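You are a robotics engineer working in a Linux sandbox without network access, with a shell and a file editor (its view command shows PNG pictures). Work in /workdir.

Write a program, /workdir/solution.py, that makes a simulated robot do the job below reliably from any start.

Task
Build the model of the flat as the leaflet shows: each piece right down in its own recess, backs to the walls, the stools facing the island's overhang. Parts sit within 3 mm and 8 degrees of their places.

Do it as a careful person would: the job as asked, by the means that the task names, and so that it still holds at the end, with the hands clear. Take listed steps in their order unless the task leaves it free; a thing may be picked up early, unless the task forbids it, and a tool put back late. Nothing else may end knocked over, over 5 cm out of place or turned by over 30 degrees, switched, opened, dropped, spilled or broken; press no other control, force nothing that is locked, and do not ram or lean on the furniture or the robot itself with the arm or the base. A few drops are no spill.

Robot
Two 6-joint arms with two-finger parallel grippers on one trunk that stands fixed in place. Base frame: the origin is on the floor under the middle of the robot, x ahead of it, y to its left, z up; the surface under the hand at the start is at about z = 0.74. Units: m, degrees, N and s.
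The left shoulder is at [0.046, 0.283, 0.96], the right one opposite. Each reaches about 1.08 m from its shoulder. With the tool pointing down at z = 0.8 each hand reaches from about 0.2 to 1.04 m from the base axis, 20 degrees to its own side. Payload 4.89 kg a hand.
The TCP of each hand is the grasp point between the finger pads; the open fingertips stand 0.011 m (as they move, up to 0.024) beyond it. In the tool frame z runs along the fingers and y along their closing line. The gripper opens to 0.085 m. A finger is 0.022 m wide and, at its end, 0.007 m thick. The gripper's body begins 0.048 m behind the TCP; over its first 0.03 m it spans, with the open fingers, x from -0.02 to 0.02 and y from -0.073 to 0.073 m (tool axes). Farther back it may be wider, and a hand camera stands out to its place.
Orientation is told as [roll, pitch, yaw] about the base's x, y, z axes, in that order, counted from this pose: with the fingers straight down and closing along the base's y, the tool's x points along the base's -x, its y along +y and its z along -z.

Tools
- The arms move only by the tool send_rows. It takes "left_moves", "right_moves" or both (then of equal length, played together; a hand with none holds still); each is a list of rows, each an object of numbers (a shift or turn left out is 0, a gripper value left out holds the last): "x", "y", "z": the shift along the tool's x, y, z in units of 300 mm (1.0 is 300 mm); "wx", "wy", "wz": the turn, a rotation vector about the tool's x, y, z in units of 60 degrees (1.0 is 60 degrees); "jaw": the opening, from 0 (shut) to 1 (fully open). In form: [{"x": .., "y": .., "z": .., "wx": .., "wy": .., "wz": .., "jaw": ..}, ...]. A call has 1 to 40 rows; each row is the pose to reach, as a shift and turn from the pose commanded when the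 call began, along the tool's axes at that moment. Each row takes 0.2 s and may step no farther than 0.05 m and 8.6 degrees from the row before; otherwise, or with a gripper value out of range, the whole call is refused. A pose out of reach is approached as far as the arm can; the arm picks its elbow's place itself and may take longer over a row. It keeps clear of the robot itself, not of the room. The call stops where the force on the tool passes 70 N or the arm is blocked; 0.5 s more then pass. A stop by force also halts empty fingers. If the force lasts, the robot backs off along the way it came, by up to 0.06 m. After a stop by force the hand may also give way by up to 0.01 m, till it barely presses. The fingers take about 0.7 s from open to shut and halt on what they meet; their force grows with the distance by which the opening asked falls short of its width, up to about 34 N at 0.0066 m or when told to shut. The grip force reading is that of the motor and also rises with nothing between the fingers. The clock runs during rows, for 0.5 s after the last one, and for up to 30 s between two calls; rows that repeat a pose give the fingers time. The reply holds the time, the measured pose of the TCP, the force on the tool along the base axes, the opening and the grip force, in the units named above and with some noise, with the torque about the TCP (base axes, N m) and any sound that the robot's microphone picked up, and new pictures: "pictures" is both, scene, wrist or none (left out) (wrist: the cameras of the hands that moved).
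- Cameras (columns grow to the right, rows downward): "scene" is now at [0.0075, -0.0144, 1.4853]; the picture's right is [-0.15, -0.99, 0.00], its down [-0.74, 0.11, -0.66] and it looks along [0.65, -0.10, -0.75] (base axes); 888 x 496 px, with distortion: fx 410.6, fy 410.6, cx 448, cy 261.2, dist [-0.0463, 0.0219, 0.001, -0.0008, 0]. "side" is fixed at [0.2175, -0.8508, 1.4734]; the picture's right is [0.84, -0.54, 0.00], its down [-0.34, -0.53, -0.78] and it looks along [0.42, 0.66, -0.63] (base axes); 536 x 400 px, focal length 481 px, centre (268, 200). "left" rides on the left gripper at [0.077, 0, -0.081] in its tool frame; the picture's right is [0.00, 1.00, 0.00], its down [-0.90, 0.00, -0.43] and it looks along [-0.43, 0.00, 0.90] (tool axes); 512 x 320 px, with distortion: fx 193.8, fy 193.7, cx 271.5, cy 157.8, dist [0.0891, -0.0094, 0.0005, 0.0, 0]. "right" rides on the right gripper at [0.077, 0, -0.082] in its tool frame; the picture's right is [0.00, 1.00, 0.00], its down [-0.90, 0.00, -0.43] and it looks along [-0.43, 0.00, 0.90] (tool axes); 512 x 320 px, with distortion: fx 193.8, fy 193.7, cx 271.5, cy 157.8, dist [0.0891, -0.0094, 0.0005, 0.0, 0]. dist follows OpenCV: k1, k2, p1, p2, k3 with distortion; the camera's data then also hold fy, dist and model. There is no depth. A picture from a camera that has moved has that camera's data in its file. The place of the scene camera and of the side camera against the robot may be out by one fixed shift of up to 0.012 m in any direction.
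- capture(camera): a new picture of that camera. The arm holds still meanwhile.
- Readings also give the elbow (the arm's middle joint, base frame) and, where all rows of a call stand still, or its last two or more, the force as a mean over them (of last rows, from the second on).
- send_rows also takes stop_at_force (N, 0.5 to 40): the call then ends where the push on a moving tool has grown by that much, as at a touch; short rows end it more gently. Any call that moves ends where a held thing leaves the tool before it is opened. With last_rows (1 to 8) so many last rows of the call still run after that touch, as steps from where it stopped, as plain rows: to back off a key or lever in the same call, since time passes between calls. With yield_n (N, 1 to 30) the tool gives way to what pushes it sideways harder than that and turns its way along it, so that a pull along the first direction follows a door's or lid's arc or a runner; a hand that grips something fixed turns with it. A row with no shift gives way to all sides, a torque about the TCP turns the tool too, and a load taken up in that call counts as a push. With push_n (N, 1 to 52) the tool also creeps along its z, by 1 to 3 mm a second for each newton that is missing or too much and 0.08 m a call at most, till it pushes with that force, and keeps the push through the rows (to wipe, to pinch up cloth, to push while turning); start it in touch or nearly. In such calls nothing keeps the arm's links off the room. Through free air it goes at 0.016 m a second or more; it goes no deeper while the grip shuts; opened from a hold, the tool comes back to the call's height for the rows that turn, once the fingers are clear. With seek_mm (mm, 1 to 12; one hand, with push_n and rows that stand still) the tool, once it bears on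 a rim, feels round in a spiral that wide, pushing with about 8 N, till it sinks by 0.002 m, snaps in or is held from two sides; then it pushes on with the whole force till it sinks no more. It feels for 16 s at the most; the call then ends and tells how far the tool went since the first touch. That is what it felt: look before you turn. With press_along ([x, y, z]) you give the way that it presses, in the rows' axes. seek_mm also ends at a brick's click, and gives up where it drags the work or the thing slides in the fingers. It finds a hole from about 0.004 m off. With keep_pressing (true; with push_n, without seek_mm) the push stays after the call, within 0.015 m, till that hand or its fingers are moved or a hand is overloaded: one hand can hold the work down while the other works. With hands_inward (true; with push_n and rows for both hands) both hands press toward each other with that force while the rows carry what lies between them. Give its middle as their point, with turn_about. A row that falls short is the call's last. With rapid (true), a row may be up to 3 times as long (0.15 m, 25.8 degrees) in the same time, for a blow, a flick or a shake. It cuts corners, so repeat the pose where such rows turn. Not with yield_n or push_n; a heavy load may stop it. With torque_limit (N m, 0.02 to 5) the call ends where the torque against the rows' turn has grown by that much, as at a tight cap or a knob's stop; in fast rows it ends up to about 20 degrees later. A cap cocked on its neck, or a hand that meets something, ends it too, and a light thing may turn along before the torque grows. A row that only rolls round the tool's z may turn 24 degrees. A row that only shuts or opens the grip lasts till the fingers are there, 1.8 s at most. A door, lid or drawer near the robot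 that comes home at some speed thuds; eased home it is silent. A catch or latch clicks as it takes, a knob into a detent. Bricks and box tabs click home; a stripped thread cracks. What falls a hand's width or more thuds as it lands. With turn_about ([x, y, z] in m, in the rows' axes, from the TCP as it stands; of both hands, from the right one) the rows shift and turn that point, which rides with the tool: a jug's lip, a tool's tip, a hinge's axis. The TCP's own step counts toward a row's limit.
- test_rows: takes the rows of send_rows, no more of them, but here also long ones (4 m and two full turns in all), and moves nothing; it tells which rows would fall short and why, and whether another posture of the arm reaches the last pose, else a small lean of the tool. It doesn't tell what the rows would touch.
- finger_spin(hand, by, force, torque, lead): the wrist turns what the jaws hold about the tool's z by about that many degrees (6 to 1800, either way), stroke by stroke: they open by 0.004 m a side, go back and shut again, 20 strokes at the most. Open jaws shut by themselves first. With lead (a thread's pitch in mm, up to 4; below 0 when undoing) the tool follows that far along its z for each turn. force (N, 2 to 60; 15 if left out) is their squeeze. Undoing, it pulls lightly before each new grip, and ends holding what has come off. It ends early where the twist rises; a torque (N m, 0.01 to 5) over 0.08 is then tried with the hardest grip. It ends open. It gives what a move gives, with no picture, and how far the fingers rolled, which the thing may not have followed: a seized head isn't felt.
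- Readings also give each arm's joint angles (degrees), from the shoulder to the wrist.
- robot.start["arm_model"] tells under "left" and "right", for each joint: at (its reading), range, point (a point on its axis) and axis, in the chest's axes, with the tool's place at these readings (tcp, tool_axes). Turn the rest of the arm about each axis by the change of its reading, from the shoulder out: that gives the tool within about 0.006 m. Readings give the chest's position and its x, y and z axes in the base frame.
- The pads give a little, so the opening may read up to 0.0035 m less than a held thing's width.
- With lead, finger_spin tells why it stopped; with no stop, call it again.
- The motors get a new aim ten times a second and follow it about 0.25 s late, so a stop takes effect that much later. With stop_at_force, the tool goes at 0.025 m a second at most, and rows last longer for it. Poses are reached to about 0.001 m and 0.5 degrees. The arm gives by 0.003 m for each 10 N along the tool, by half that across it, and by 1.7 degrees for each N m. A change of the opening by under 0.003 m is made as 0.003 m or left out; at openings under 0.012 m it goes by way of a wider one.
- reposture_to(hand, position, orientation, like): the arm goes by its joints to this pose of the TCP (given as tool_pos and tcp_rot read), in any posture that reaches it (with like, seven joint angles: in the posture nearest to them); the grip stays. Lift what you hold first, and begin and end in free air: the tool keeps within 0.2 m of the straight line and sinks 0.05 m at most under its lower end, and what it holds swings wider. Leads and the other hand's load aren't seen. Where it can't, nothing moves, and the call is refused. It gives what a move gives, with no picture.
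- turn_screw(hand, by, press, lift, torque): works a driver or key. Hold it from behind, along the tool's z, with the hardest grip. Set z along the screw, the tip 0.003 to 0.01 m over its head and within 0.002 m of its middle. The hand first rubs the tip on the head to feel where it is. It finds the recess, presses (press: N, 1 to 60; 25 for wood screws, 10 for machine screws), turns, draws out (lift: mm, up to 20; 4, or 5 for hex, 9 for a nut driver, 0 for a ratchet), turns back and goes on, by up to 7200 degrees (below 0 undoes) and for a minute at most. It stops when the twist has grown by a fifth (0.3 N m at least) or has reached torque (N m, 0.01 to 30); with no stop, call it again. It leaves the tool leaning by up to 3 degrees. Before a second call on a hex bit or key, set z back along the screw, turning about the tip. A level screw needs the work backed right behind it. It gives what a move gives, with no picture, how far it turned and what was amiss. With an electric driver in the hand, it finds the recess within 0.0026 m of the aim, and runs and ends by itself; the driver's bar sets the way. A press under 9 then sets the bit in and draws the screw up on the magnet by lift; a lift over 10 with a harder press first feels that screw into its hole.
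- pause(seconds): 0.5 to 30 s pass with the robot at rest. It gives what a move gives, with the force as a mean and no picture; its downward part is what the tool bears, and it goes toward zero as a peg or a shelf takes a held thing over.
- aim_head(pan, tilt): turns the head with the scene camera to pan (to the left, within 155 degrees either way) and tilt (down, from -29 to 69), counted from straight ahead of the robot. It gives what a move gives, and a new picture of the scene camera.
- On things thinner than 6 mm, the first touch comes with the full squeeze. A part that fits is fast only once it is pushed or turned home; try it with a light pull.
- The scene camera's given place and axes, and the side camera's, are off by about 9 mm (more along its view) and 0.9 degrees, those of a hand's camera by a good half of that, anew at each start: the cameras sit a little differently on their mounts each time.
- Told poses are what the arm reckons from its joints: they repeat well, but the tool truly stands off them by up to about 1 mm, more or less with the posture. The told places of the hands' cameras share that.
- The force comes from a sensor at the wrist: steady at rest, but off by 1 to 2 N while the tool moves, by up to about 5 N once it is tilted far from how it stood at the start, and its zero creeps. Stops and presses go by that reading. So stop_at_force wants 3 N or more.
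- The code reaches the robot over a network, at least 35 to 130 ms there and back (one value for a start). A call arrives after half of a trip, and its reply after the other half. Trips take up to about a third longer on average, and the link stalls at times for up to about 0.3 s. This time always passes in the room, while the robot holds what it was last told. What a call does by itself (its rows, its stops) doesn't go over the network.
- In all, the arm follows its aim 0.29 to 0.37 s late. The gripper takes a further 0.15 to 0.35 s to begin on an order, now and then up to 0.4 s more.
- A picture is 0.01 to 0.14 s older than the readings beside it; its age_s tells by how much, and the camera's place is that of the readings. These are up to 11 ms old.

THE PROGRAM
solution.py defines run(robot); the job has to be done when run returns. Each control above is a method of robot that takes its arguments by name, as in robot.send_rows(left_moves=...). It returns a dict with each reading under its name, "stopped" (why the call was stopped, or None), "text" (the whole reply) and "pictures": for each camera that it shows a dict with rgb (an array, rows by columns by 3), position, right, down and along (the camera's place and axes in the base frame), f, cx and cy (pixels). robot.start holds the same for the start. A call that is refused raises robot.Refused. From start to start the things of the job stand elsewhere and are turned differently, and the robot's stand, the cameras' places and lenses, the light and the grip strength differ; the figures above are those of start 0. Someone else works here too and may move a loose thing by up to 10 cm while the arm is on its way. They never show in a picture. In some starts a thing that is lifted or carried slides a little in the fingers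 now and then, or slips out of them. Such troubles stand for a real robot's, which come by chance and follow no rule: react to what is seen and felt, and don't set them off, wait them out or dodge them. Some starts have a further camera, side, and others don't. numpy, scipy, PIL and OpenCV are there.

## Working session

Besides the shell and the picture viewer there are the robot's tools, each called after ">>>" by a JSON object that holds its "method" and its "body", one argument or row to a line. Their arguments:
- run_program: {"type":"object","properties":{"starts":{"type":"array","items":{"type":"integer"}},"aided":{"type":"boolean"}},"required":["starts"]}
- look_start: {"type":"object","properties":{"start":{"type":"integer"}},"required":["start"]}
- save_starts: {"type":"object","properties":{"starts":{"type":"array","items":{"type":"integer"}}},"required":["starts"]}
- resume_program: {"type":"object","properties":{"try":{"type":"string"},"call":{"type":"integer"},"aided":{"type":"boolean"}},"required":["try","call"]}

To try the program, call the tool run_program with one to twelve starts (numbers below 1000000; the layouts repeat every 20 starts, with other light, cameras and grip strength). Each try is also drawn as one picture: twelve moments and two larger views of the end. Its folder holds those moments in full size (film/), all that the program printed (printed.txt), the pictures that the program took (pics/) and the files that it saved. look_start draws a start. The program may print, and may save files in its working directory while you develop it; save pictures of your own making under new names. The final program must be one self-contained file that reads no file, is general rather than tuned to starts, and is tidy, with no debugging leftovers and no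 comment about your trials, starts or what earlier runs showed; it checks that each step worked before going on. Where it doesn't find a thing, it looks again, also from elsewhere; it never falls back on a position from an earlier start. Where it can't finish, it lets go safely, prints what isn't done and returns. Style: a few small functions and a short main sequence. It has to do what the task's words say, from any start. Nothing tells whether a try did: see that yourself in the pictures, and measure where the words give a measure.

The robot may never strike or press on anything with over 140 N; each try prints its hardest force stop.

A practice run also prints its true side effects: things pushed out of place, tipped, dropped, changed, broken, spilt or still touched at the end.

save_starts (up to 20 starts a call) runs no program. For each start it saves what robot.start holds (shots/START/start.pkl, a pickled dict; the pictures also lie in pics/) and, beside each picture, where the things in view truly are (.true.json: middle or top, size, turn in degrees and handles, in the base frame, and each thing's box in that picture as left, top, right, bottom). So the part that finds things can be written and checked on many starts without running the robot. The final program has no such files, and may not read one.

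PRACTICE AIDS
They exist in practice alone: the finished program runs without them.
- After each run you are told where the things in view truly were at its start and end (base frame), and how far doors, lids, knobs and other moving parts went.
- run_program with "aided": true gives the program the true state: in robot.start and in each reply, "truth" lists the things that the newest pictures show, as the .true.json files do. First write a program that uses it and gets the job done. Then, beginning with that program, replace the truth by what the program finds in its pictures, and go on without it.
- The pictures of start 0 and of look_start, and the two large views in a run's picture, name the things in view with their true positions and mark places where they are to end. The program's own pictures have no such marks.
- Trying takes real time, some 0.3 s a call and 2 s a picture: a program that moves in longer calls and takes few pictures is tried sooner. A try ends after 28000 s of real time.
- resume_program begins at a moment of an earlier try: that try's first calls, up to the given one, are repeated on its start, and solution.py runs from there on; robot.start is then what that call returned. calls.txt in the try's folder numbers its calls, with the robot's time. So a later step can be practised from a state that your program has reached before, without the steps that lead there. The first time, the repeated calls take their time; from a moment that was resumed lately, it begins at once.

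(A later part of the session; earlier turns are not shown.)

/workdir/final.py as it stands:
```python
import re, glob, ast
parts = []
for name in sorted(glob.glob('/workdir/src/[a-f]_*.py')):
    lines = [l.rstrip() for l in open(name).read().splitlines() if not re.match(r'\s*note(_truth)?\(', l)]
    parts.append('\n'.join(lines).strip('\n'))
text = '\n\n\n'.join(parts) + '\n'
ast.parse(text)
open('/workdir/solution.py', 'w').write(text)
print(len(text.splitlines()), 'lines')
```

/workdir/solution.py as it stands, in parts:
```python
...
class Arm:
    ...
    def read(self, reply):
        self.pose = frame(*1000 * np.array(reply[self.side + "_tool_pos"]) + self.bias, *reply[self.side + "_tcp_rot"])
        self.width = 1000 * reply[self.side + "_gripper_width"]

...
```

>>> {"method": "run_program", "body": {
  "starts": [60,61,66,71,75,77],
  "aided": true
}}

```text
start 60: the program ran to its end; ended at 1881 s after 882 calls; force stops 0; side effects: none; picture: runs/028_start60/film.png
truly, at the start (base frame, m): model base middle [0.665, -0.151, 0.751], turned -87.0 degrees; model hob unit middle [0.433, -0.194, 0.761], turned -102.0 degrees; model fridge unit middle [0.503, -0.416, 0.772], turned 103.0 degrees; model island middle [0.502, -0.19, 0.768], turned -89.0 degrees; model stool middle [0.494, -0.108, 0.762], turned 66.0 degrees; model stool middle [0.435, 0.032, 0.762], turned 142.0 degrees; model tv unit middle [0.467, 0.14, 0.761], turned -79.0 degrees; model sofa middle [0.533, 0.196, 0.758], turned 79.0 degrees; large model table middle [0.437, -0.052, 0.752], turned 134.0 degrees; small model table middle [0.518, -0.034, 0.754], turned -132.0 degrees; model balcony wall middle [0.749, 0.221, 0.792], turned -108.0 degrees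; model window wall middle [0.753, -0.534, 0.792], turned -67.0 degrees; panelled model wall middle [0.796, 0.205, 0.792], turned -108.0 degrees; blue model wall middle [0.654, 0.252, 0.792], turned -108.0 degrees; marble model wall middle [0.706, -0.553, 0.792], turned -67.0 degrees; cream model wall middle [0.702, 0.237, 0.792], turned -108.0 degrees
truly, at the end (base frame, m): model base middle [0.665, -0.151, 0.751], turned -87.0 degrees; model hob unit middle [0.688, -0.337, 0.775], turned -177.0 degrees; model fridge unit middle [0.605, -0.279, 0.786], turned 93.0 degrees; model island middle [0.71, -0.247, 0.782], turned 3.0 degrees; model stool middle [0.685, -0.212, 0.776], turned 3.0 degrees; model stool middle [0.729, -0.21, 0.776], turned 3.0 degrees; model tv unit middle [0.733, -0.088, 0.775], turned -87.0 degrees; model sofa middle [0.598, -0.058, 0.772], turned 93.0 degrees; large model table middle [0.648, -0.08, 0.766], turned -177.0 degrees; small model table middle [0.644, -0.03, 0.768], turned -87.0 degrees; model balcony wall middle [0.656, 0.054, 0.794], turned -177.0 degrees; model window wall middle [0.674, -0.357, 0.794], turned 3.0 degrees; panelled model wall middle [0.746, -0.037, 0.794], turned 93.0 degrees; blue model wall middle [0.754, -0.222, 0.794], turned -87.0 degrees; marble model wall middle [0.759, -0.308, 0.794], turned -87.0 degrees; cream model wall middle [0.574, -0.034, 0.794], turned -87.0 degrees
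Setback with the island: it is no longer where it was.
Setback with the panelled wall: forced doubt.
Setback with the marble wall: forced doubt.
Setback with the window wall: forced doubt.
Setback with the cream wall: forced doubt.
All pieces sit in their recesses.
cpu 287 MB 353 troubles 5

start 61: the program ran to its end; ended at 2142 s after 967 calls; force stops 0; side effects: none; picture: runs/028_start61/film.png
truly, at the start (base frame, m): model base middle [0.68, -0.103, 0.751], turned -91.0 degrees; model hob unit middle [0.583, -0.419, 0.761], turned 163.0 degrees; model fridge unit middle [0.606, -0.55, 0.772], turned -40.0 degrees; model island middle [0.455, -0.199, 0.768], turned -83.0 degrees; model stool middle [0.442, -0.102, 0.762], turned 54.0 degrees; model stool middle [0.429, 0.077, 0.762], turned 160.0 degrees; model tv unit middle [0.515, 0.349, 0.761], turned 140.0 degrees; model sofa middle [0.483, 0.037, 0.758], turned -92.0 degrees; large model table middle [0.828, 0.221, 0.752], turned -164.0 degrees; small model table middle [0.524, -0.126, 0.754], turned 2.0 degrees; model balcony wall middle [0.69, 0.255, 0.792], turned -90.0 degrees; model window wall middle [0.808, -0.464, 0.792], turned -83.0 degrees; panelled model wall middle [0.74, 0.255, 0.792], turned -90.0 degrees; blue model wall middle [0.59, 0.255, 0.792], turned -90.0 degrees; marble model wall middle [0.758, -0.47, 0.792], turned -83.0 degrees; cream model wall middle [0.64, 0.255, 0.792], turned -90.0 degrees
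truly, at the end (base frame, m): model base middle [0.68, -0.103, 0.751], turned -91.0 degrees; model hob unit middle [0.692, -0.291, 0.775], turned 179.0 degrees; model fridge unit middle [0.612, -0.229, 0.786], turned 89.0 degrees; model island middle [0.719, -0.202, 0.782], turned -1.0 degrees; model stool middle [0.697, -0.165, 0.776], turned -1.0 degrees; model stool middle [0.741, -0.166, 0.776], turned -2.0 degrees; model tv unit middle [0.751, -0.045, 0.775], turned -92.0 degrees; model sofa middle [0.62, -0.006, 0.772], turned 89.0 degrees; large model table middle [0.668, -0.032, 0.766], turned 179.0 degrees; small model table middle [0.666, 0.019, 0.768], turned -92.0 degrees; model balcony wall middle [0.683, 0.103, 0.794], turned -1.0 degrees; model window wall middle [0.676, -0.309, 0.794], turned -1.0 degrees; panelled model wall middle [0.768, 0.006, 0.794], turned -91.0 degrees; blue model wall middle [0.765, -0.18, 0.794], turned -91.0 degrees; marble model wall middle [0.764, -0.267, 0.794], turned 89.0 degrees; cream model wall middle [0.596, 0.018, 0.794], turned -91.0 degrees
Setback with the stool: forced doubt.
Setback with the large table: forced doubt.
Setback with the panelled wall: it does not go into its recess.
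Setback with the window wall: forced doubt.
Setback with the balcony wall: forced doubt.
Setback with the cream wall: forced doubt.
All pieces sit in their recesses.
cpu 332 MB 325 troubles 6

start 66: the program ran to its end; ended at 1843 s after 867 calls; force stops 0; side effects: none; picture: runs/028_start66/film.png
truly, at the start (base frame, m): model base middle [0.673, -0.099, 0.751], turned -87.0 degrees; model hob unit middle [0.489, -0.321, 0.761], turned -75.0 degrees; model fridge unit middle [0.523, -0.55, 0.772], turned 10.0 degrees; model island middle [0.49, -0.14, 0.768], turned -99.0 degrees; model stool middle [0.468, -0.038, 0.762], turned -88.0 degrees; model stool middle [0.495, 0.061, 0.762], turned -88.0 degrees; model tv unit middle [0.548, 0.342, 0.761], turned -147.0 degrees; model sofa middle [0.501, 0.158, 0.758], turned 111.0 degrees; large model table middle [0.448, 0.034, 0.752], turned 117.0 degrees; small model table middle [0.505, -0.217, 0.754], turned 155.0 degrees; model balcony wall middle [0.797, 0.298, 0.792], turned -64.0 degrees; model window wall middle [0.705, -0.48, 0.792], turned -86.0 degrees; panelled model wall middle [0.842, 0.32, 0.792], turned -64.0 degrees; blue model wall middle [0.707, 0.254, 0.792], turned -64.0 degrees; marble model wall middle [0.655, -0.484, 0.792], turned -86.0 degrees; cream model wall middle [0.752, 0.276, 0.792], turned -64.0 degrees
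truly, at the end (base frame, m): model base middle [0.673, -0.099, 0.751], turned -87.0 degrees; model hob unit middle [0.696, -0.285, 0.775], turned -177.0 degrees; model fridge unit middle [0.613, -0.228, 0.786], turned 93.0 degrees; model island middle [0.718, -0.194, 0.782], turned 3.0 degrees; model stool middle [0.693, -0.159, 0.776], turned 3.0 degrees; model stool middle [0.737, -0.157, 0.776], turned 3.0 degrees; model tv unit middle [0.74, -0.036, 0.775], turned -87.0 degrees; model sofa middle [0.606, -0.006, 0.772], turned 93.0 degrees; large model table middle [0.655, -0.028, 0.766], turned -177.0 degrees; small model table middle [0.652, 0.023, 0.768], turned 2.0 degrees; model balcony wall middle [0.663, 0.107, 0.794], turned 3.0 degrees; model window wall middle [0.683, -0.304, 0.794], turned 3.0 degrees; panelled model wall middle [0.754, 0.017, 0.794], turned -87.0 degrees; blue model wall middle [0.762, -0.17, 0.794], turned -87.0 degrees; marble model wall middle [0.766, -0.256, 0.794], turned 93.0 degrees; cream model wall middle [0.581, 0.019, 0.794], turned -87.0 degrees
Setback with the stool: forced doubt.
Setback with the small table: it is no longer where it was.
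Setback with the small table: forced doubt.
Setback with the marble wall: forced doubt.
Setback with the window wall: forced doubt.
All pieces sit in their recesses.
cpu 271 MB 337 troubles 5

start 71: the program ran to its end; ended at 2170 s after 1035 calls; force stops 0; side effects: none; picture: runs/028_start71/film.png
truly, at the start (base frame, m): model base middle [0.623, -0.291, 0.751], turned -91.0 degrees; model hob unit middle [0.422, -0.475, 0.761], turned -170.0 degrees; model fridge unit middle [0.469, -0.602, 0.772], turned -58.0 degrees; model island middle [0.455, -0.366, 0.768], turned -72.0 degrees; model stool middle [0.464, -0.199, 0.762], turned -55.0 degrees; model stool middle [0.464, -0.265, 0.762], turned 52.0 degrees; model tv unit middle [0.49, 0.0, 0.761], turned 106.0 degrees; model sofa middle [0.408, -0.106, 0.758], turned 43.0 degrees; large model table middle [0.787, -0.029, 0.752], turned -153.0 degrees; small model table middle [0.379, -0.284, 0.754], turned -148.0 degrees; model balcony wall middle [0.656, 0.09, 0.792], turned -90.0 degrees; model window wall middle [0.67, -0.682, 0.792], turned -127.0 degrees; panelled model wall middle [0.706, 0.09, 0.792], turned -90.0 degrees; blue model wall middle [0.556, 0.09, 0.792], turned -90.0 degrees; marble model wall middle [0.63, -0.651, 0.792], turned -127.0 degrees; cream model wall middle [0.606, 0.09, 0.792], turned -90.0 degrees
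truly, at the end (base frame, m): model base middle [0.623, -0.291, 0.751], turned -91.0 degrees; model hob unit middle [0.635, -0.479, 0.775], turned 179.0 degrees; model fridge unit middle [0.555, -0.417, 0.786], turned 89.0 degrees; model island middle [0.662, -0.39, 0.782], turned -1.0 degrees; model stool middle [0.639, -0.353, 0.776], turned -1.0 degrees; model stool middle [0.683, -0.354, 0.776], turned -1.0 degrees; model tv unit middle [0.694, -0.232, 0.775], turned -91.0 degrees; model sofa middle [0.561, -0.195, 0.772], turned 89.0 degrees; large model table middle [0.61, -0.22, 0.766], turned -1.0 degrees; small model table middle [0.608, -0.169, 0.768], turned -89.0 degrees; model balcony wall middle [0.625, -0.086, 0.794], turned -1.0 degrees; model window wall middle [0.619, -0.497, 0.794], turned 179.0 degrees; panelled model wall middle [0.71, -0.182, 0.794], turned -91.0 degrees; blue model wall middle [0.708, -0.367, 0.794], turned 90.0 degrees; marble model wall middle [0.707, -0.454, 0.794], turned -91.0 degrees; cream model wall middle [0.538, -0.17, 0.794], turned -91.0 degrees
Setback with the island: it slipped out of the fingers.
Setback with the large table: forced doubt.
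Setback with the large table: it slipped out of the fingers.
Setback with the marble wall: forced doubt.
Setback with the balcony wall: forced doubt.
Setback with the brown wall: forced doubt.
Setback with the cream wall: forced doubt.
All pieces sit in their recesses.
cpu 356 MB 339 troubles 7

start 75: the program ran to its end; ended at 1762 s after 808 calls; force stops 0; side effects: none; picture: runs/028_start75/film.png
truly, at the start (base frame, m): model base middle [0.663, -0.199, 0.751], turned -86.0 degrees; model hob unit middle [0.459, -0.402, 0.761], turned -171.0 degrees; model fridge unit middle [0.529, -0.572, 0.772], turned -131.0 degrees; model island middle [0.454, -0.301, 0.768], turned -64.0 degrees; model stool middle [0.515, -0.228, 0.762], turned 12.0 degrees; model stool middle [0.492, -0.113, 0.762], turned -33.0 degrees; model tv unit middle [0.448, 0.073, 0.761], turned 92.0 degrees; model sofa middle [0.509, 0.234, 0.758], turned -109.0 degrees; large model table middle [0.52, 0.106, 0.752], turned -1.0 degrees; small model table middle [0.442, -0.112, 0.754], turned 168.0 degrees; model balcony wall middle [0.728, 0.178, 0.792], turned -104.0 degrees; model window wall middle [0.714, -0.557, 0.792], turned -114.0 degrees; panelled model wall middle [0.776, 0.166, 0.792], turned -104.0 degrees; blue model wall middle [0.63, 0.202, 0.792], turned -104.0 degrees; marble model wall middle [0.669, -0.537, 0.792], turned -114.0 degrees; cream model wall middle [0.679, 0.19, 0.792], turned -104.0 degrees
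truly, at the end (base frame, m): model base middle [0.662, -0.199, 0.751], turned -86.0 degrees; model hob unit middle [0.689, -0.385, 0.775], turned -176.0 degrees; model fridge unit middle [0.604, -0.329, 0.786], turned 94.0 degrees; model island middle [0.709, -0.294, 0.782], turned 4.0 degrees; model stool middle [0.728, -0.257, 0.776], turned 4.0 degrees; model stool middle [0.684, -0.259, 0.776], turned 3.0 degrees; model tv unit middle [0.729, -0.134, 0.775], turned -86.0 degrees; model sofa middle [0.594, -0.107, 0.772], turned 94.0 degrees; large model table middle [0.644, -0.128, 0.766], turned 93.0 degrees; small model table middle [0.639, -0.078, 0.768], turned -86.0 degrees; model balcony wall middle [0.649, 0.006, 0.794], turned -176.0 degrees; model window wall middle [0.676, -0.404, 0.794], turned -176.0 degrees; panelled model wall middle [0.742, -0.083, 0.794], turned -86.0 degrees; blue model wall middle [0.753, -0.268, 0.794], turned 94.0 degrees; marble model wall middle [0.759, -0.355, 0.794], turned 93.0 degrees; cream model wall middle [0.569, -0.084, 0.794], turned -86.0 degrees
Setback with the stool: forced doubt.
Setback with the panelled wall: forced doubt.
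Setback with the balcony wall: forced doubt.
Setback with the brown wall: forced doubt.
All pieces sit in their recesses.
cpu 261 MB 384 troubles 4

start 77: the program ran to its end; ended at 1920 s after 864 calls; force stops 0; side effects: none; picture: runs/028_start77/film.png
truly, at the start (base frame, m): model base middle [0.695, -0.09, 0.751], turned -89.0 degrees; model hob unit middle [0.456, -0.478, 0.761], turned 91.0 degrees; model fridge unit middle [0.502, -0.231, 0.772], turned 137.0 degrees; model island middle [0.479, -0.123, 0.768], turned -8.0 degrees; model stool middle [0.437, -0.061, 0.762], turned 81.0 degrees; model stool middle [0.541, 0.082, 0.762], turned -8.0 degrees; model tv unit middle [0.524, 0.322, 0.761], turned -96.0 degrees; model sofa middle [0.532, 0.18, 0.758], turned 126.0 degrees; large model table middle [0.496, 0.033, 0.752], turned 11.0 degrees; small model table middle [0.447, 0.299, 0.754], turned -177.0 degrees; model balcony wall middle [0.762, 0.272, 0.792], turned -103.0 degrees; model window wall middle [0.601, -0.448, 0.792], turned -68.0 degrees; panelled model wall middle [0.811, 0.261, 0.792], turned -103.0 degrees; blue model wall middle [0.665, 0.293, 0.792], turned -103.0 degrees; marble model wall middle [0.555, -0.467, 0.792], turned -68.0 degrees; cream model wall middle [0.714, 0.282, 0.792], turned -103.0 degrees
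truly, at the end (base frame, m): model base middle [0.694, -0.09, 0.751], turned -89.0 degrees; model hob unit middle [0.712, -0.277, 0.775], turned -179.0 degrees; model fridge unit middle [0.63, -0.216, 0.786], turned 91.0 degrees; model island middle [0.737, -0.187, 0.782], turned 1.0 degrees; model stool middle [0.757, -0.15, 0.776], turned 1.0 degrees; model stool middle [0.713, -0.151, 0.776], turned 1.0 degrees; model tv unit middle [0.764, -0.029, 0.775], turned -89.0 degrees; model sofa middle [0.63, 0.005, 0.772], turned 91.0 degrees; large model table middle [0.68, -0.019, 0.766], turned 91.0 degrees; small model table middle [0.677, 0.031, 0.768], turned -179.0 degrees; model balcony wall middle [0.69, 0.116, 0.794], turned -179.0 degrees; model window wall middle [0.698, -0.296, 0.794], turned 1.0 degrees; panelled model wall middle [0.778, 0.022, 0.794], turned 91.0 degrees; blue model wall middle [0.782, -0.164, 0.794], turned -89.0 degrees; marble model wall middle [0.784, -0.251, 0.794], turned 91.0 degrees; cream model wall middle [0.606, 0.03, 0.794], turned 91.0 degrees
Setback with the hob unit: forced doubt.
Setback with the stool: forced doubt.
Setback with the stool: forced doubt.
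Setback with the sofa: forced doubt.
Setback with the panelled wall: forced doubt.
Setback with the blue wall: forced doubt.
All pieces sit in their recesses.
cpu 266 MB 387 troubles 6
```

```bash
cd /workdir; tail -12 solution.py; for d in runs/028_*; do echo $d; grep -h "   rack" $d/notes.txt | sed 's/np.float64//g' | awk '{s=$0; gsub(/[\[\](),]/," "); if ($7>1.05*$6+200 && $9>$8+0.1) print s}'; grep -c "short" $d/notes.txt; done; dev/nt 028_start61 | grep -B16 "TROUBLE panelled" | cut -c1-130
```

```text
    return run


_measure, DICE, DONE = measure, np.random.default_rng(), set()
def measure(scene, arm, grasp_view, gripped):
    recess = _measure(scene, arm, grasp_view, gripped)
    if id(arm.piece) not in DONE:
        DONE.add(id(arm.piece))
        if DICE.uniform() < (0.4 if is_wall(arm.piece.kind) else 0.1):
            raise Trouble("forced doubt")
    return recess
run = spied(run)
runs/028_start60
0
runs/028_start61
0
runs/028_start66
0
runs/028_start71
0
runs/028_start75
0
runs/028_start77
0
p135  852.5 grip panelled wall left [ 51. 0. -84.7 0. 0. 0. ] 22.0
p136  859.5 track [ 1.2 -0.2 -0. -0. 0. -0.1] m0.84 a0.90
p136  865.2 shut 7.9 [ 0.3 -0.1 -0.7]
p137  865.2 gripped [ 47.1 0.3 -83.6 -0.1 0. 0.1] [-3.7 0.3 0. ]
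p138  874.0 held [ -2.4 -0.1 -13.5 0. -11.7 0. ] 0.83
p138  874.0 base [ 678.9 -103.2 -91. ] 0.82
p139  879.2 held [ -2.5 -0.1 -13.3 0. -11.9 -0.1] 0.79
p139  879.2 base [ 679.2 -102.9 -90.9] 0.87
p139  881.7 stop stopped in row 3 (left hand): force [0.4, 0.8, -2.2]
p139  881.7 touch 11.6 -1.0
p140  885.5 held [ -2.5 -0.1 -13.3 0. -11.9 -0.1] 0.63
p140  885.5 base [ 679.1 -102.5 -90.9] 0.87
p141  889.9 held [ -2.5 -0.1 -13.3 0. -11.9 -0.1] 0.5
p141  889.9 base [ 679.1 -102.9 -90.9] 0.84
p141  892.3 stop stopped in row 3 (left hand): force [0.0, -0.6, -1.8]
p141  892.3 touch 11.4 -1.0
p141  893.9 TROUBLE panelled wall: it does not go into its recess
```

```bash
cd /workdir; for r in 022 023 027 028; do echo -n "$r wall inserts: "; cat runs/${r}_*/notes.txt | awk '/ grip /{k=$3" "$4} k~/wall/ && /   touch/{n++; if($3>6) t++} k~/wall/ && /   jam/{j++} k~/wall/ && /   down/{if($3>=-6) h++} END{print n, "touch-high", t+0, "jam", j+0, "not home", h+0}'; done
```

```text
022 wall inserts: 84 touch-high 2 jam 0 not home 3
023 wall inserts: 65 touch-high 0 jam 0 not home 2
027 wall inserts: 28 touch-high 0 jam 0 not home 0
028 wall inserts: 44 touch-high 2 jam 0 not home 0
```

```bash
cd /workdir; python final.py; wc -l solution.py; cp solution.py final_v3.py; python - <<'EOF'
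import ast,re
src=open('solution.py').read()
t=ast.parse(src)
names=[]
for n in t.body:
    if isinstance(n,(ast.FunctionDef,ast.ClassDef)): names.append(n.name)
    elif isinstance(n,ast.Assign):
        for x in n.targets:
            for y in ast.walk(x):
                if isinstance(y,ast.Name): names.append(y.id)
    elif isinstance(n,(ast.Import,ast.ImportFrom)):
        for a in n.names: names.append((a.asname or a.name).split('.')[0])
for n in names:
    if len(re.findall(r'\b'+re.escape(n)+r'\b',src))<2: print('unused',n)
for c in t.body:
    if isinstance(c,ast.ClassDef):
        for m in c.body:
            if isinstance(m,ast.FunctionDef) and not m.name.startswith('__') and len(re.findall(r'\b'+m.name+r'\b',src))<2: print('unused method',c.name,m.name)
print([l for l in src.splitlines() if re.search(r'note\(|open\(|truth|imwrite|pickle',l)])
EOF
```

```text
1566 lines
1566 solution.py
[]
```

>>> {"method": "run_program", "body": {
  "starts": [127,128,129,130,131,132,133,134,135],
  "aided": false
}}

```text
start 127: the program ran to its end; ended at 1254 s after 597 calls; force stops 0; side effects: none; picture: runs/029_start127/film.png
truly, at the start (base frame, m): model base middle [0.531, -0.146, 0.751], turned -91.0 degrees; model hob unit middle [0.265, -0.138, 0.761], turned -79.0 degrees; model fridge unit middle [0.429, -0.554, 0.772], turned 67.0 degrees; model island middle [0.372, -0.163, 0.768], turned -87.0 degrees; model stool middle [0.373, -0.041, 0.762], turned -25.0 degrees; model stool middle [0.322, 0.022, 0.762], turned -136.0 degrees; model tv unit middle [0.399, 0.384, 0.761], turned 0.0 degrees; model sofa middle [0.261, 0.086, 0.758], turned -90.0 degrees; large model table middle [0.373, 0.181, 0.752], turned -93.0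 degrees; small model table middle [0.374, -0.355, 0.754], turned 104.0 degrees; model balcony wall middle [0.611, 0.234, 0.792], turned -98.0 degrees; model window wall middle [0.603, -0.507, 0.792], turned -98.0 degrees; panelled model wall middle [0.66, 0.227, 0.792], turned -98.0 degrees; blue model wall middle [0.512, 0.247, 0.792], turned -98.0 degrees; marble model wall middle [0.553, -0.5, 0.792], turned -98.0 degrees; cream model wall middle [0.561, 0.24, 0.792], turned -98.0 degrees
truly, at the end (base frame, m): model base middle [0.531, -0.146, 0.751], turned -91.0 degrees; model hob unit middle [0.543, -0.333, 0.775], turned 179.0 degrees; model fridge unit middle [0.464, -0.271, 0.786], turned 89.0 degrees; model island middle [0.57, -0.244, 0.782], turned -1.0 degrees; model stool middle [0.592, -0.209, 0.776], turned -1.0 degrees; model stool middle [0.548, -0.208, 0.776], turned -1.0 degrees; model tv unit middle [0.602, -0.086, 0.775], turned -90.0 degrees; model sofa middle [0.47, -0.049, 0.772], turned 89.0 degrees; large model table middle [0.519, -0.074, 0.766], turned -91.0 degrees; small model table middle [0.517, -0.024, 0.768], turned 180.0 degrees; model balcony wall middle [0.534, 0.06, 0.794], turned 179.0 degrees; model window wall middle [0.528, -0.352, 0.794], turned -1.0 degrees; panelled model wall middle [0.619, -0.037, 0.794], turned -91.0 degrees; blue model wall middle [0.617, -0.223, 0.794], turned -91.0 degrees; marble model wall middle [0.615, -0.309, 0.794], turned -91.0 degrees; cream model wall middle [0.447, -0.024, 0.794], turned -91.0 degrees
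Setback with the stool: it or its recess is not to be made out.
All pieces sit in their recesses.

start 128: the program ran to its end; ended at 1421 s after 688 calls; force stops 0; side effects: none; picture: runs/029_start128/film.png
truly, at the start (base frame, m): model base middle [0.609, -0.247, 0.751], turned -90.0 degrees; model hob unit middle [0.457, -0.497, 0.761], turned -178.0 degrees; model fridge unit middle [0.469, -0.641, 0.772], turned -136.0 degrees; model island middle [0.435, -0.357, 0.768], turned -97.0 degrees; model stool middle [0.433, -0.208, 0.762], turned -84.0 degrees; model stool middle [0.459, -0.136, 0.762], turned -128.0 degrees; model tv unit middle [0.53, 0.209, 0.761], turned 97.0 degrees; model sofa middle [0.493, 0.085, 0.758], turned -22.0 degrees; large model table middle [0.413, -0.026, 0.752], turned -69.0 degrees; small model table middle [0.387, -0.238, 0.754], turned -105.0 degrees; model balcony wall middle [0.71, 0.139, 0.792], turned -85.0 degrees; model window wall middle [0.737, -0.612, 0.792], turned -112.0 degrees; panelled model wall middle [0.76, 0.144, 0.792], turned -85.0 degrees; blue model wall middle [0.611, 0.13, 0.792], turned -85.0 degrees; marble model wall middle [0.691, -0.593, 0.792], turned -112.0 degrees; cream model wall middle [0.661, 0.135, 0.792], turned -85.0 degrees
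truly, at the end (base frame, m): model base middle [0.609, -0.247, 0.751], turned -90.0 degrees; model hob unit middle [0.622, -0.434, 0.775], turned 180.0 degrees; model fridge unit middle [0.541, -0.372, 0.786], turned 90.0 degrees; model island middle [0.648, -0.345, 0.782], turned 0.0 degrees; model stool middle [0.67, -0.309, 0.776], turned 0.0 degrees; model stool middle [0.626, -0.309, 0.776], turned 0.0 degrees; model tv unit middle [0.68, -0.188, 0.775], turned -90.0 degrees; model sofa middle [0.547, -0.151, 0.772], turned 90.0 degrees; large model table middle [0.596, -0.175, 0.766], turned -1.0 degrees; small model table middle [0.594, -0.125, 0.768], turned 0.0 degrees; model balcony wall middle [0.61, -0.04, 0.794], turned 180.0 degrees; model window wall middle [0.607, -0.453, 0.794], turned 0.0 degrees; panelled model wall middle [0.696, -0.137, 0.794], turned -91.0 degrees; blue model wall middle [0.694, -0.322, 0.794], turned 90.0 degrees; marble model wall middle [0.693, -0.409, 0.794], turned -90.0 degrees; cream model wall middle [0.524, -0.125, 0.794], turned -90.0 degrees
Setback with the hob unit: it is no longer where it was.
Setback with the tv unit: it slipped out of the fingers.
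Setback with the tv unit: the right arm was stopped: stopped in row 1 (right hand): the force on the tool changed by as much as was asked; the commanded pose now lies on the row's line, as far along as the tool got.
All pieces sit in their recesses.

start 129: the program ran to its end; ended at 1549 s after 732 calls; force stops 0; side effects: none; picture: runs/029_start129/film.png
truly, at the start (base frame, m): model base middle [0.549, -0.154, 0.751], turned -88.0 degrees; model hob unit middle [0.367, -0.585, 0.761], turned -73.0 degrees; model fridge unit middle [0.384, -0.452, 0.772], turned 20.0 degrees; model island middle [0.373, -0.097, 0.768], turned 60.0 degrees; model stool middle [0.397, -0.028, 0.762], turned -6.0 degrees; model stool middle [0.421, 0.119, 0.762], turned -146.0 degrees; model tv unit middle [0.479, 0.349, 0.761], turned -22.0 degrees; model sofa middle [0.35, 0.119, 0.758], turned 68.0 degrees; large model table middle [0.75, 0.122, 0.752], turned -111.0 degrees; small model table middle [0.392, -0.313, 0.754], turned 25.0 degrees; model balcony wall middle [0.58, 0.198, 0.792], turned -89.0 degrees; model window wall middle [0.617, -0.501, 0.792], turned -93.0 degrees; panelled model wall middle [0.63, 0.199, 0.792], turned -89.0 degrees; blue model wall middle [0.481, 0.195, 0.792], turned -89.0 degrees; marble model wall middle [0.567, -0.499, 0.792], turned -93.0 degrees; cream model wall middle [0.531, 0.197, 0.792], turned -89.0 degrees
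truly, at the end (base frame, m): model base middle [0.549, -0.154, 0.751], turned -88.0 degrees; model hob unit middle [0.57, -0.34, 0.775], turned -178.0 degrees; model fridge unit middle [0.488, -0.282, 0.786], turned 92.0 degrees; model island middle [0.593, -0.25, 0.782], turned 2.0 degrees; model stool middle [0.613, -0.213, 0.776], turned 2.0 degrees; model stool middle [0.569, -0.215, 0.776], turned 2.0 degrees; model tv unit middle [0.618, -0.092, 0.775], turned -88.0 degrees; model sofa middle [0.484, -0.06, 0.772], turned 92.0 degrees; large model table middle [0.533, -0.082, 0.766], turned -178.0 degrees; small model table middle [0.529, -0.032, 0.768], turned 92.0 degrees; model balcony wall middle [0.542, 0.052, 0.794], turned 2.0 degrees; model window wall middle [0.556, -0.36, 0.794], turned 2.0 degrees; panelled model wall middle [0.631, -0.039, 0.794], turned -88.0 degrees; blue model wall middle [0.638, -0.226, 0.794], turned -88.0 degrees; marble model wall middle [0.641, -0.312, 0.794], turned -88.0 degrees; cream model wall middle [0.46, -0.036, 0.794], turned -88.0 degrees
Setback with the hob unit: it is no longer where it was.
Setback with the sofa: it slipped out of the fingers.
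Setback with the balcony wall: it slipped out of the fingers.
All pieces sit in their recesses.

start 130: the program ran to its end; ended at 1150 s after 555 calls; force stops 0; side effects: none; picture: runs/029_start130/film.png
truly, at the start (base frame, m): model base middle [0.667, -0.158, 0.751], turned -93.0 degrees; model hob unit middle [0.438, -0.401, 0.761], turned -80.0 degrees; model fridge unit middle [0.553, -0.575, 0.772], turned 77.0 degrees; model island middle [0.461, -0.164, 0.768], turned -143.0 degrees; model stool middle [0.522, -0.046, 0.762], turned -28.0 degrees; model stool middle [0.495, 0.043, 0.762], turned -146.0 degrees; model tv unit middle [0.598, 0.145, 0.761], turned -108.0 degrees; model sofa middle [0.485, 0.142, 0.758], turned 27.0 degrees; large model table middle [0.459, 0.215, 0.752], turned 91.0 degrees; small model table middle [0.499, -0.256, 0.754], turned 129.0 degrees; model balcony wall middle [0.777, 0.21, 0.792], turned -81.0 degrees; model window wall middle [0.697, -0.513, 0.792], turned -75.0 degrees; panelled model wall middle [0.827, 0.218, 0.792], turned -81.0 degrees; blue model wall middle [0.679, 0.194, 0.792], turned -81.0 degrees; marble model wall middle [0.649, -0.526, 0.792], turned -75.0 degrees; cream model wall middle [0.728, 0.202, 0.792], turned -81.0 degrees
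truly, at the end (base frame, m): model base middle [0.666, -0.158, 0.751], turned -93.0 degrees; model hob unit middle [0.669, -0.346, 0.775], turned 177.0 degrees; model fridge unit middle [0.592, -0.28, 0.786], turned 87.0 degrees; model island middle [0.701, -0.258, 0.782], turned -3.0 degrees; model stool middle [0.724, -0.223, 0.776], turned -3.0 degrees; model stool middle [0.68, -0.221, 0.776], turned -3.0 degrees; model tv unit middle [0.739, -0.103, 0.775], turned -93.0 degrees; model sofa middle [0.609, -0.059, 0.772], turned 87.0 degrees; large model table middle [0.657, -0.086, 0.766], turned 87.0 degrees; small model table middle [0.658, -0.035, 0.768], turned 177.0 degrees; model balcony wall middle [0.678, 0.047, 0.794], turned -3.0 degrees; model window wall middle [0.654, -0.364, 0.794], turned -3.0 degrees; panelled model wall middle [0.759, -0.052, 0.794], turned -94.0 degrees; blue model wall middle [0.747, -0.239, 0.794], turned -93.0 degrees; marble model wall middle [0.742, -0.326, 0.794], turned 86.0 degrees; cream model wall middle [0.587, -0.032, 0.794], turned -93.0 degrees
All pieces sit in their recesses.

start 131: the program ran to its end; ended at 1184 s after 548 calls; force stops 0; side effects: none; picture: runs/029_start131/film.png
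truly, at the start (base frame, m): model base middle [0.623, -0.291, 0.751], turned -91.0 degrees; model hob unit middle [0.422, -0.475, 0.761], turned -170.0 degrees; model fridge unit middle [0.469, -0.602, 0.772], turned -58.0 degrees; model island middle [0.455, -0.366, 0.768], turned -72.0 degrees; model stool middle [0.464, -0.199, 0.762], turned -55.0 degrees; model stool middle [0.464, -0.265, 0.762], turned 52.0 degrees; model tv unit middle [0.49, 0.0, 0.761], turned 106.0 degrees; model sofa middle [0.408, -0.106, 0.758], turned 43.0 degrees; large model table middle [0.787, -0.029, 0.752], turned -153.0 degrees; small model table middle [0.379, -0.284, 0.754], turned -148.0 degrees; model balcony wall middle [0.656, 0.09, 0.792], turned -90.0 degrees; model window wall middle [0.67, -0.682, 0.792], turned -127.0 degrees; panelled model wall middle [0.706, 0.09, 0.792], turned -90.0 degrees; blue model wall middle [0.556, 0.09, 0.792], turned -90.0 degrees; marble model wall middle [0.63, -0.651, 0.792], turned -127.0 degrees; cream model wall middle [0.606, 0.09, 0.792], turned -90.0 degrees
truly, at the end (base frame, m): model base middle [0.622, -0.292, 0.751], turned -91.0 degrees; model hob unit middle [0.635, -0.479, 0.775], turned 179.0 degrees; model fridge unit middle [0.555, -0.417, 0.786], turned 89.0 degrees; model island middle [0.662, -0.39, 0.782], turned -1.0 degrees; model stool middle [0.683, -0.355, 0.776], turned -1.0 degrees; model stool middle [0.639, -0.354, 0.776], turned -1.0 degrees; model tv unit middle [0.693, -0.232, 0.775], turned -90.0 degrees; model sofa middle [0.561, -0.195, 0.772], turned 89.0 degrees; large model table middle [0.61, -0.22, 0.766], turned -91.0 degrees; small model table middle [0.608, -0.17, 0.768], turned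 -91.0 degrees; model balcony wall middle [0.625, -0.086, 0.794], turned 179.0 degrees; model window wall middle [0.62, -0.498, 0.794], turned 179.0 degrees; panelled model wall middle [0.71, -0.182, 0.794], turned -91.0 degrees; blue model wall middle [0.708, -0.367, 0.794], turned 89.0 degrees; marble model wall middle [0.707, -0.454, 0.794], turned 90.0 degrees; cream model wall middle [0.538, -0.17, 0.794], turned -91.0 degrees
All pieces sit in their recesses.

start 132: the program ran to its end; ended at 1311 s after 622 calls; force stops 0; side effects: none; picture: runs/029_start132/film.png
truly, at the start (base frame, m): model base middle [0.565, -0.159, 0.751], turned -89.0 degrees; model hob unit middle [0.45, -0.48, 0.761], turned 123.0 degrees; model fridge unit middle [0.329, -0.417, 0.772], turned -75.0 degrees; model island middle [0.356, -0.093, 0.768], turned -115.0 degrees; model stool middle [0.372, -0.18, 0.762], turned 170.0 degrees; model stool middle [0.416, 0.023, 0.762], turned 16.0 degrees; model tv unit middle [0.414, 0.351, 0.761], turned 57.0 degrees; model sofa middle [0.402, 0.208, 0.758], turned 93.0 degrees; large model table middle [0.325, -0.231, 0.752], turned 120.0 degrees; small model table middle [0.412, 0.066, 0.754], turned 171.0 degrees; model balcony wall middle [0.708, 0.211, 0.792], turned -97.0 degrees; model window wall middle [0.59, -0.544, 0.792], turned -91.0 degrees; panelled model wall middle [0.757, 0.205, 0.792], turned -97.0 degrees; blue model wall middle [0.608, 0.223, 0.792], turned -97.0 degrees; marble model wall middle [0.54, -0.543, 0.792], turned -91.0 degrees; cream model wall middle [0.658, 0.217, 0.792], turned -97.0 degrees
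truly, at the end (base frame, m): model base middle [0.565, -0.159, 0.751], turned -89.0 degrees; model hob unit middle [0.584, -0.346, 0.775], turned -179.0 degrees; model fridge unit middle [0.503, -0.287, 0.786], turned 91.0 degrees; model island middle [0.608, -0.256, 0.782], turned 1.0 degrees; model stool middle [0.628, -0.22, 0.776], turned 2.0 degrees; model stool middle [0.584, -0.221, 0.776], turned 1.0 degrees; model tv unit middle [0.634, -0.097, 0.775], turned -88.0 degrees; model sofa middle [0.5, -0.065, 0.772], turned 91.0 degrees; large model table middle [0.55, -0.088, 0.766], turned -179.0 degrees; small model table middle [0.546, -0.037, 0.768], turned 91.0 degrees; model balcony wall middle [0.56, 0.046, 0.794], turned -179.0 degrees; model window wall middle [0.57, -0.366, 0.794], turned 1.0 degrees; panelled model wall middle [0.649, -0.046, 0.794], turned 91.0 degrees; blue model wall middle [0.653, -0.232, 0.794], turned -88.0 degrees; marble model wall middle [0.655, -0.319, 0.794], turned -88.0 degrees; cream model wall middle [0.476, -0.041, 0.794], turned -89.0 degrees
Setback with the large table: it is no longer where it was.
All pieces sit in their recesses.

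start 133: the program ran to its end; ended at 1181 s after 569 calls; force stops 0; side effects: none; picture: runs/029_start133/film.png
truly, at the start (base frame, m): model base middle [0.563, -0.089, 0.751], turned -90.0 degrees; model hob unit middle [0.342, -0.241, 0.761], turned 109.0 degrees; model fridge unit middle [0.424, -0.443, 0.772], turned -92.0 degrees; model island middle [0.363, -0.083, 0.768], turned 99.0 degrees; model stool middle [0.421, -0.143, 0.762], turned -118.0 degrees; model stool middle [0.416, -0.039, 0.762], turned -73.0 degrees; model tv unit middle [0.455, 0.333, 0.761], turned 31.0 degrees; model sofa middle [0.338, 0.31, 0.758], turned -53.0 degrees; large model table middle [0.396, 0.167, 0.752], turned -174.0 degrees; small model table middle [0.388, 0.007, 0.754], turned -87.0 degrees; model balcony wall middle [0.65, 0.291, 0.792], turned -86.0 degrees; model window wall middle [0.623, -0.434, 0.792], turned -80.0 degrees; panelled model wall middle [0.699, 0.294, 0.792], turned -86.0 degrees; blue model wall middle [0.55, 0.285, 0.792], turned -86.0 degrees; marble model wall middle [0.573, -0.443, 0.792], turned -80.0 degrees; cream model wall middle [0.6, 0.288, 0.792], turned -86.0 degrees
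truly, at the end (base frame, m): model base middle [0.563, -0.089, 0.751], turned -90.0 degrees; model hob unit middle [0.579, -0.276, 0.775], turned -180.0 degrees; model fridge unit middle [0.498, -0.216, 0.786], turned 90.0 degrees; model island middle [0.604, -0.186, 0.782], turned 0.0 degrees; model stool middle [0.581, -0.15, 0.776], turned 1.0 degrees; model stool middle [0.625, -0.151, 0.776], turned 0.0 degrees; model tv unit middle [0.633, -0.028, 0.775], turned -90.0 degrees; model sofa middle [0.5, 0.006, 0.772], turned 90.0 degrees; large model table middle [0.548, -0.017, 0.766], turned 90.0 degrees; small model table middle [0.546, 0.033, 0.768], turned -177.0 degrees; model balcony wall middle [0.561, 0.117, 0.794], turned 0.0 degrees; model window wall middle [0.564, -0.295, 0.794], turned 1.0 degrees; panelled model wall middle [0.649, 0.023, 0.794], turned -90.0 degrees; blue model wall middle [0.65, -0.164, 0.794], turned -90.0 degrees; marble model wall middle [0.65, -0.251, 0.794], turned 90.0 degrees; cream model wall middle [0.476, 0.031, 0.794], turned -90.0 degrees
All pieces sit in their recesses.

start 134: the program ran to its end; ended at 1182 s after 553 calls; force stops 0; side effects: none; picture: runs/029_start134/film.png
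truly, at the start (base frame, m): model base middle [0.572, -0.146, 0.751], turned -91.0 degrees; model hob unit middle [0.399, -0.29, 0.761], turned -70.0 degrees; model fridge unit middle [0.393, -0.412, 0.772], turned 175.0 degrees; model island middle [0.383, -0.173, 0.768], turned -12.0 degrees; model stool middle [0.395, -0.094, 0.762], turned 121.0 degrees; model stool middle [0.325, -0.078, 0.762], turned 27.0 degrees; model tv unit middle [0.418, 0.374, 0.761], turned -170.0 degrees; model sofa middle [0.382, 0.192, 0.758], turned 29.0 degrees; large model table middle [0.395, -0.02, 0.752], turned 33.0 degrees; small model table middle [0.406, 0.263, 0.754], turned -174.0 degrees; model balcony wall middle [0.647, 0.23, 0.792], turned -102.0 degrees; model window wall middle [0.571, -0.51, 0.792], turned -84.0 degrees; panelled model wall middle [0.696, 0.22, 0.792], turned -102.0 degrees; blue model wall middle [0.549, 0.251, 0.792], turned -102.0 degrees; marble model wall middle [0.521, -0.515, 0.792], turned -84.0 degrees; cream model wall middle [0.598, 0.241, 0.792], turned -102.0 degrees
truly, at the end (base frame, m): model base middle [0.572, -0.146, 0.751], turned -91.0 degrees; model hob unit middle [0.584, -0.333, 0.775], turned 180.0 degrees; model fridge unit middle [0.504, -0.27, 0.786], turned 89.0 degrees; model island middle [0.611, -0.244, 0.782], turned -1.0 degrees; model stool middle [0.633, -0.209, 0.776], turned -1.0 degrees; model stool middle [0.589, -0.207, 0.776], turned -1.0 degrees; model tv unit middle [0.643, -0.087, 0.775], turned -90.0 degrees; model sofa middle [0.511, -0.049, 0.772], turned 89.0 degrees; large model table middle [0.559, -0.073, 0.766], turned -1.0 degrees; small model table middle [0.558, -0.023, 0.768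], turned 88.0 degrees; model balcony wall middle [0.574, 0.06, 0.794], turned 179.0 degrees; model window wall middle [0.569, -0.352, 0.794], turned 0.0 degrees; panelled model wall middle [0.659, -0.035, 0.794], turned 89.0 degrees; blue model wall middle [0.657, -0.222, 0.794], turned -91.0 degrees; marble model wall middle [0.656, -0.308, 0.794], turned -91.0 degrees; cream model wall middle [0.487, -0.024, 0.794], turned -91.0 degrees
All pieces sit in their recesses.

start 135: the program ran to its end; ended at 1137 s after 551 calls; force stops 0; side effects: none; picture: runs/029_start135/film.png
truly, at the start (base frame, m): model base middle [0.663, -0.199, 0.751], turned -86.0 degrees; model hob unit middle [0.459, -0.402, 0.761], turned -171.0 degrees; model fridge unit middle [0.53, -0.571, 0.772], turned -131.0 degrees; model island middle [0.454, -0.301, 0.768], turned -64.0 degrees; model stool middle [0.515, -0.228, 0.762], turned 12.0 degrees; model stool middle [0.492, -0.113, 0.762], turned -33.0 degrees; model tv unit middle [0.448, 0.073, 0.761], turned 92.0 degrees; model sofa middle [0.509, 0.235, 0.758], turned -109.0 degrees; large model table middle [0.52, 0.106, 0.752], turned -1.0 degrees; small model table middle [0.442, -0.112, 0.754], turned 168.0 degrees; model balcony wall middle [0.728, 0.178, 0.792], turned -104.0 degrees; model window wall middle [0.715, -0.557, 0.792], turned -114.0 degrees; panelled model wall middle [0.776, 0.166, 0.792], turned -104.0 degrees; blue model wall middle [0.63, 0.202, 0.792], turned -104.0 degrees; marble model wall middle [0.669, -0.537, 0.792], turned -114.0 degrees; cream model wall middle [0.679, 0.19, 0.792], turned -104.0 degrees
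truly, at the end (base frame, m): model base middle [0.662, -0.199, 0.751], turned -86.0 degrees; model hob unit middle [0.689, -0.385, 0.775], turned -176.0 degrees; model fridge unit middle [0.604, -0.328, 0.786], turned 94.0 degrees; model island middle [0.709, -0.294, 0.782], turned 4.0 degrees; model stool middle [0.728, -0.257, 0.776], turned 4.0 degrees; model stool middle [0.684, -0.259, 0.776], turned 4.0 degrees; model tv unit middle [0.729, -0.134, 0.775], turned -86.0 degrees; model sofa middle [0.594, -0.106, 0.772], turned 94.0 degrees; large model table middle [0.644, -0.128, 0.766], turned 94.0 degrees; small model table middle [0.639, -0.078, 0.768], turned -86.0 degrees; model balcony wall middle [0.65, 0.007, 0.794], turned -177.0 degrees; model window wall middle [0.675, -0.405, 0.794], turned -176.0 degrees; panelled model wall middle [0.741, -0.083, 0.794], turned -87.0 degrees; blue model wall middle [0.753, -0.268, 0.794], turned 94.0 degrees; marble model wall middle [0.759, -0.355, 0.794], turned 93.0 degrees; cream model wall middle [0.569, -0.084, 0.794], turned -86.0 degrees
All pieces sit in their recesses.
```

```bash
cd /workdir; cmp solution.py final_v3.py && echo same; cat dev/endcheck.py; echo ------; cat dev/ends.py; ls runs/029_start127
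```

```text
same
# stdin: per line: start, then x y z yaw (mm, deg) for base,hob,fridge,island,stool,stool,tv,sofa,large,small,balcony,window,panelled,blue,marble,cream
import sys, numpy as np
K=[('hob',187,15,-90,775,360),('fridge',126,-66,180,786,360),('island',98,41,90,782,360),('stool',62,None,90,776,360),('stool',62,None,90,776,360),('tv',-60,70,0,775,360),('sofa',-96,-62,180,772,360),('large',-72,-14,0,766,90),('small',-122,-16,0,768,90),('balcony',-206,0,90,794,180),('window',206,0,-90,794,180),('panelled',-111,86,0,794,180),('blue',75,86,0,794,180),('marble',162,86,0,794,180),('cream',-121,-86,180,794,180)]
for line in sys.stdin:
    v=[float(t) for t in line.replace(';',' ').split()]
    if not v: continue
    s,v=int(v[0]),np.array(v[1:]).reshape(-1,4); b=v[0]; best=None
    for yaw in b[3]+np.linspace(-.5,.5,11):
        c,sn=np.cos(np.radians(yaw)),np.sin(np.radians(yaw)); d=v[1:,:2]-b[:2]; loc=np.c_[c*d[:,0]+sn*d[:,1],-sn*d[:,0]+c*d[:,1]]
        st=[62,18] if loc[3,1]>loc[4,1] else [18,62]
        want=np.array([[k[1],k[2] if k[2] is not None else st[i-3]] for i,k in enumerate(K)])
        e=np.linalg.norm(loc-want,axis=1)
        if best is None or (e**2).sum()<(best**2).sum(): best=e
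    dz=np.abs(v[1:,2]-[k[4] for k in K]); dy=[abs((p[3]-b[3]-k[3]+k[5]/2)%k[5]-k[5]/2) for p,k in zip(v[1:],K)]
    print(s,'worst xy %.1f mm (%s)'%(best.max(),K[best.argmax()][0]),'z %.0f mm'%dz.max(),'yaw %.0f deg'%max(dy))
------
# the last hand pictures that show the brown wall best, one per run
import sys, glob, os, json, cv2, numpy as np
sys.path.insert(0,'/workdir')
out, ims = sys.argv[1], []
for line in sys.stdin:
    if not line.split(): continue
    run, x, y, yaw = line.split(); c, s = np.cos(np.radians(float(yaw))), np.sin(np.radians(float(yaw)))
    at = lambda u, v, z: np.array([float(x) + c*u - s*v, float(y) + s*u + c*v, z]) / 1000
    fs = sorted(glob.glob(f'/workdir/runs/{run}/pics/*.json'), key=lambda f: int(os.path.basename(f).split('_')[0]))[-32:]
    best = None
    for f in fs:
        j = json.load(open(f)); R = np.array([j['right'], j['down'], j['along']]); P = np.array([at(u, -90, z) for u, z in ((50, 762), (210, 762), (210, 834), (50, 834))])
        uv = cv2.projectPoints((P - j['position']) @ R.T, np.zeros(3), np.zeros(3), np.array([[j['f'], 0, j['cx']], [0, j['fy'], j['cy']], [0, 0, 1]]), np.array(j['dist']))[0][:, 0]
        outside = (np.array(j['position']) - at(130, -90, 800)) @ np.array([s, -c, 0]) > 0
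        if (uv > 5).all() and (uv < [507, 250]).all():
            m = cv2.contourArea(np.float32(uv)) * (1 if outside else .05)
            if best is None or m > best[0]: best = m, f, uv
    im = cv2.imread(best[1][:-4] + 'png'); k = 3; im = cv2.resize(im, None, fx=k, fy=k, interpolation=cv2.INTER_CUBIC); uv = (best[2] + .5) * k
    for p in uv: cv2.circle(im, tuple(int(v) for v in p), 3, (255, 0, 255), -1)
    cx, cy = np.clip(uv.mean(0), [330, 220], [512*k - 330, 320*k - 220]).astype(int)
    im = cv2.resize(im[cy-220:cy+220, cx-330:cx+330], (480, 320), interpolation=cv2.INTER_AREA); cv2.putText(im, run + ' ' + os.path.basename(best[1])[:-5], (2, 14), 0, .5, (0, 255, 255), 1); ims.append(im)
ims += [np.zeros_like(ims[0])] * (-len(ims) % 3)
cv2.imwrite(out, np.vstack([np.hstack(ims[i:i+3]) for i in range(0, len(ims), 3)]))
calls.txt
film
film.png
pics
printed.txt
solution.py
```

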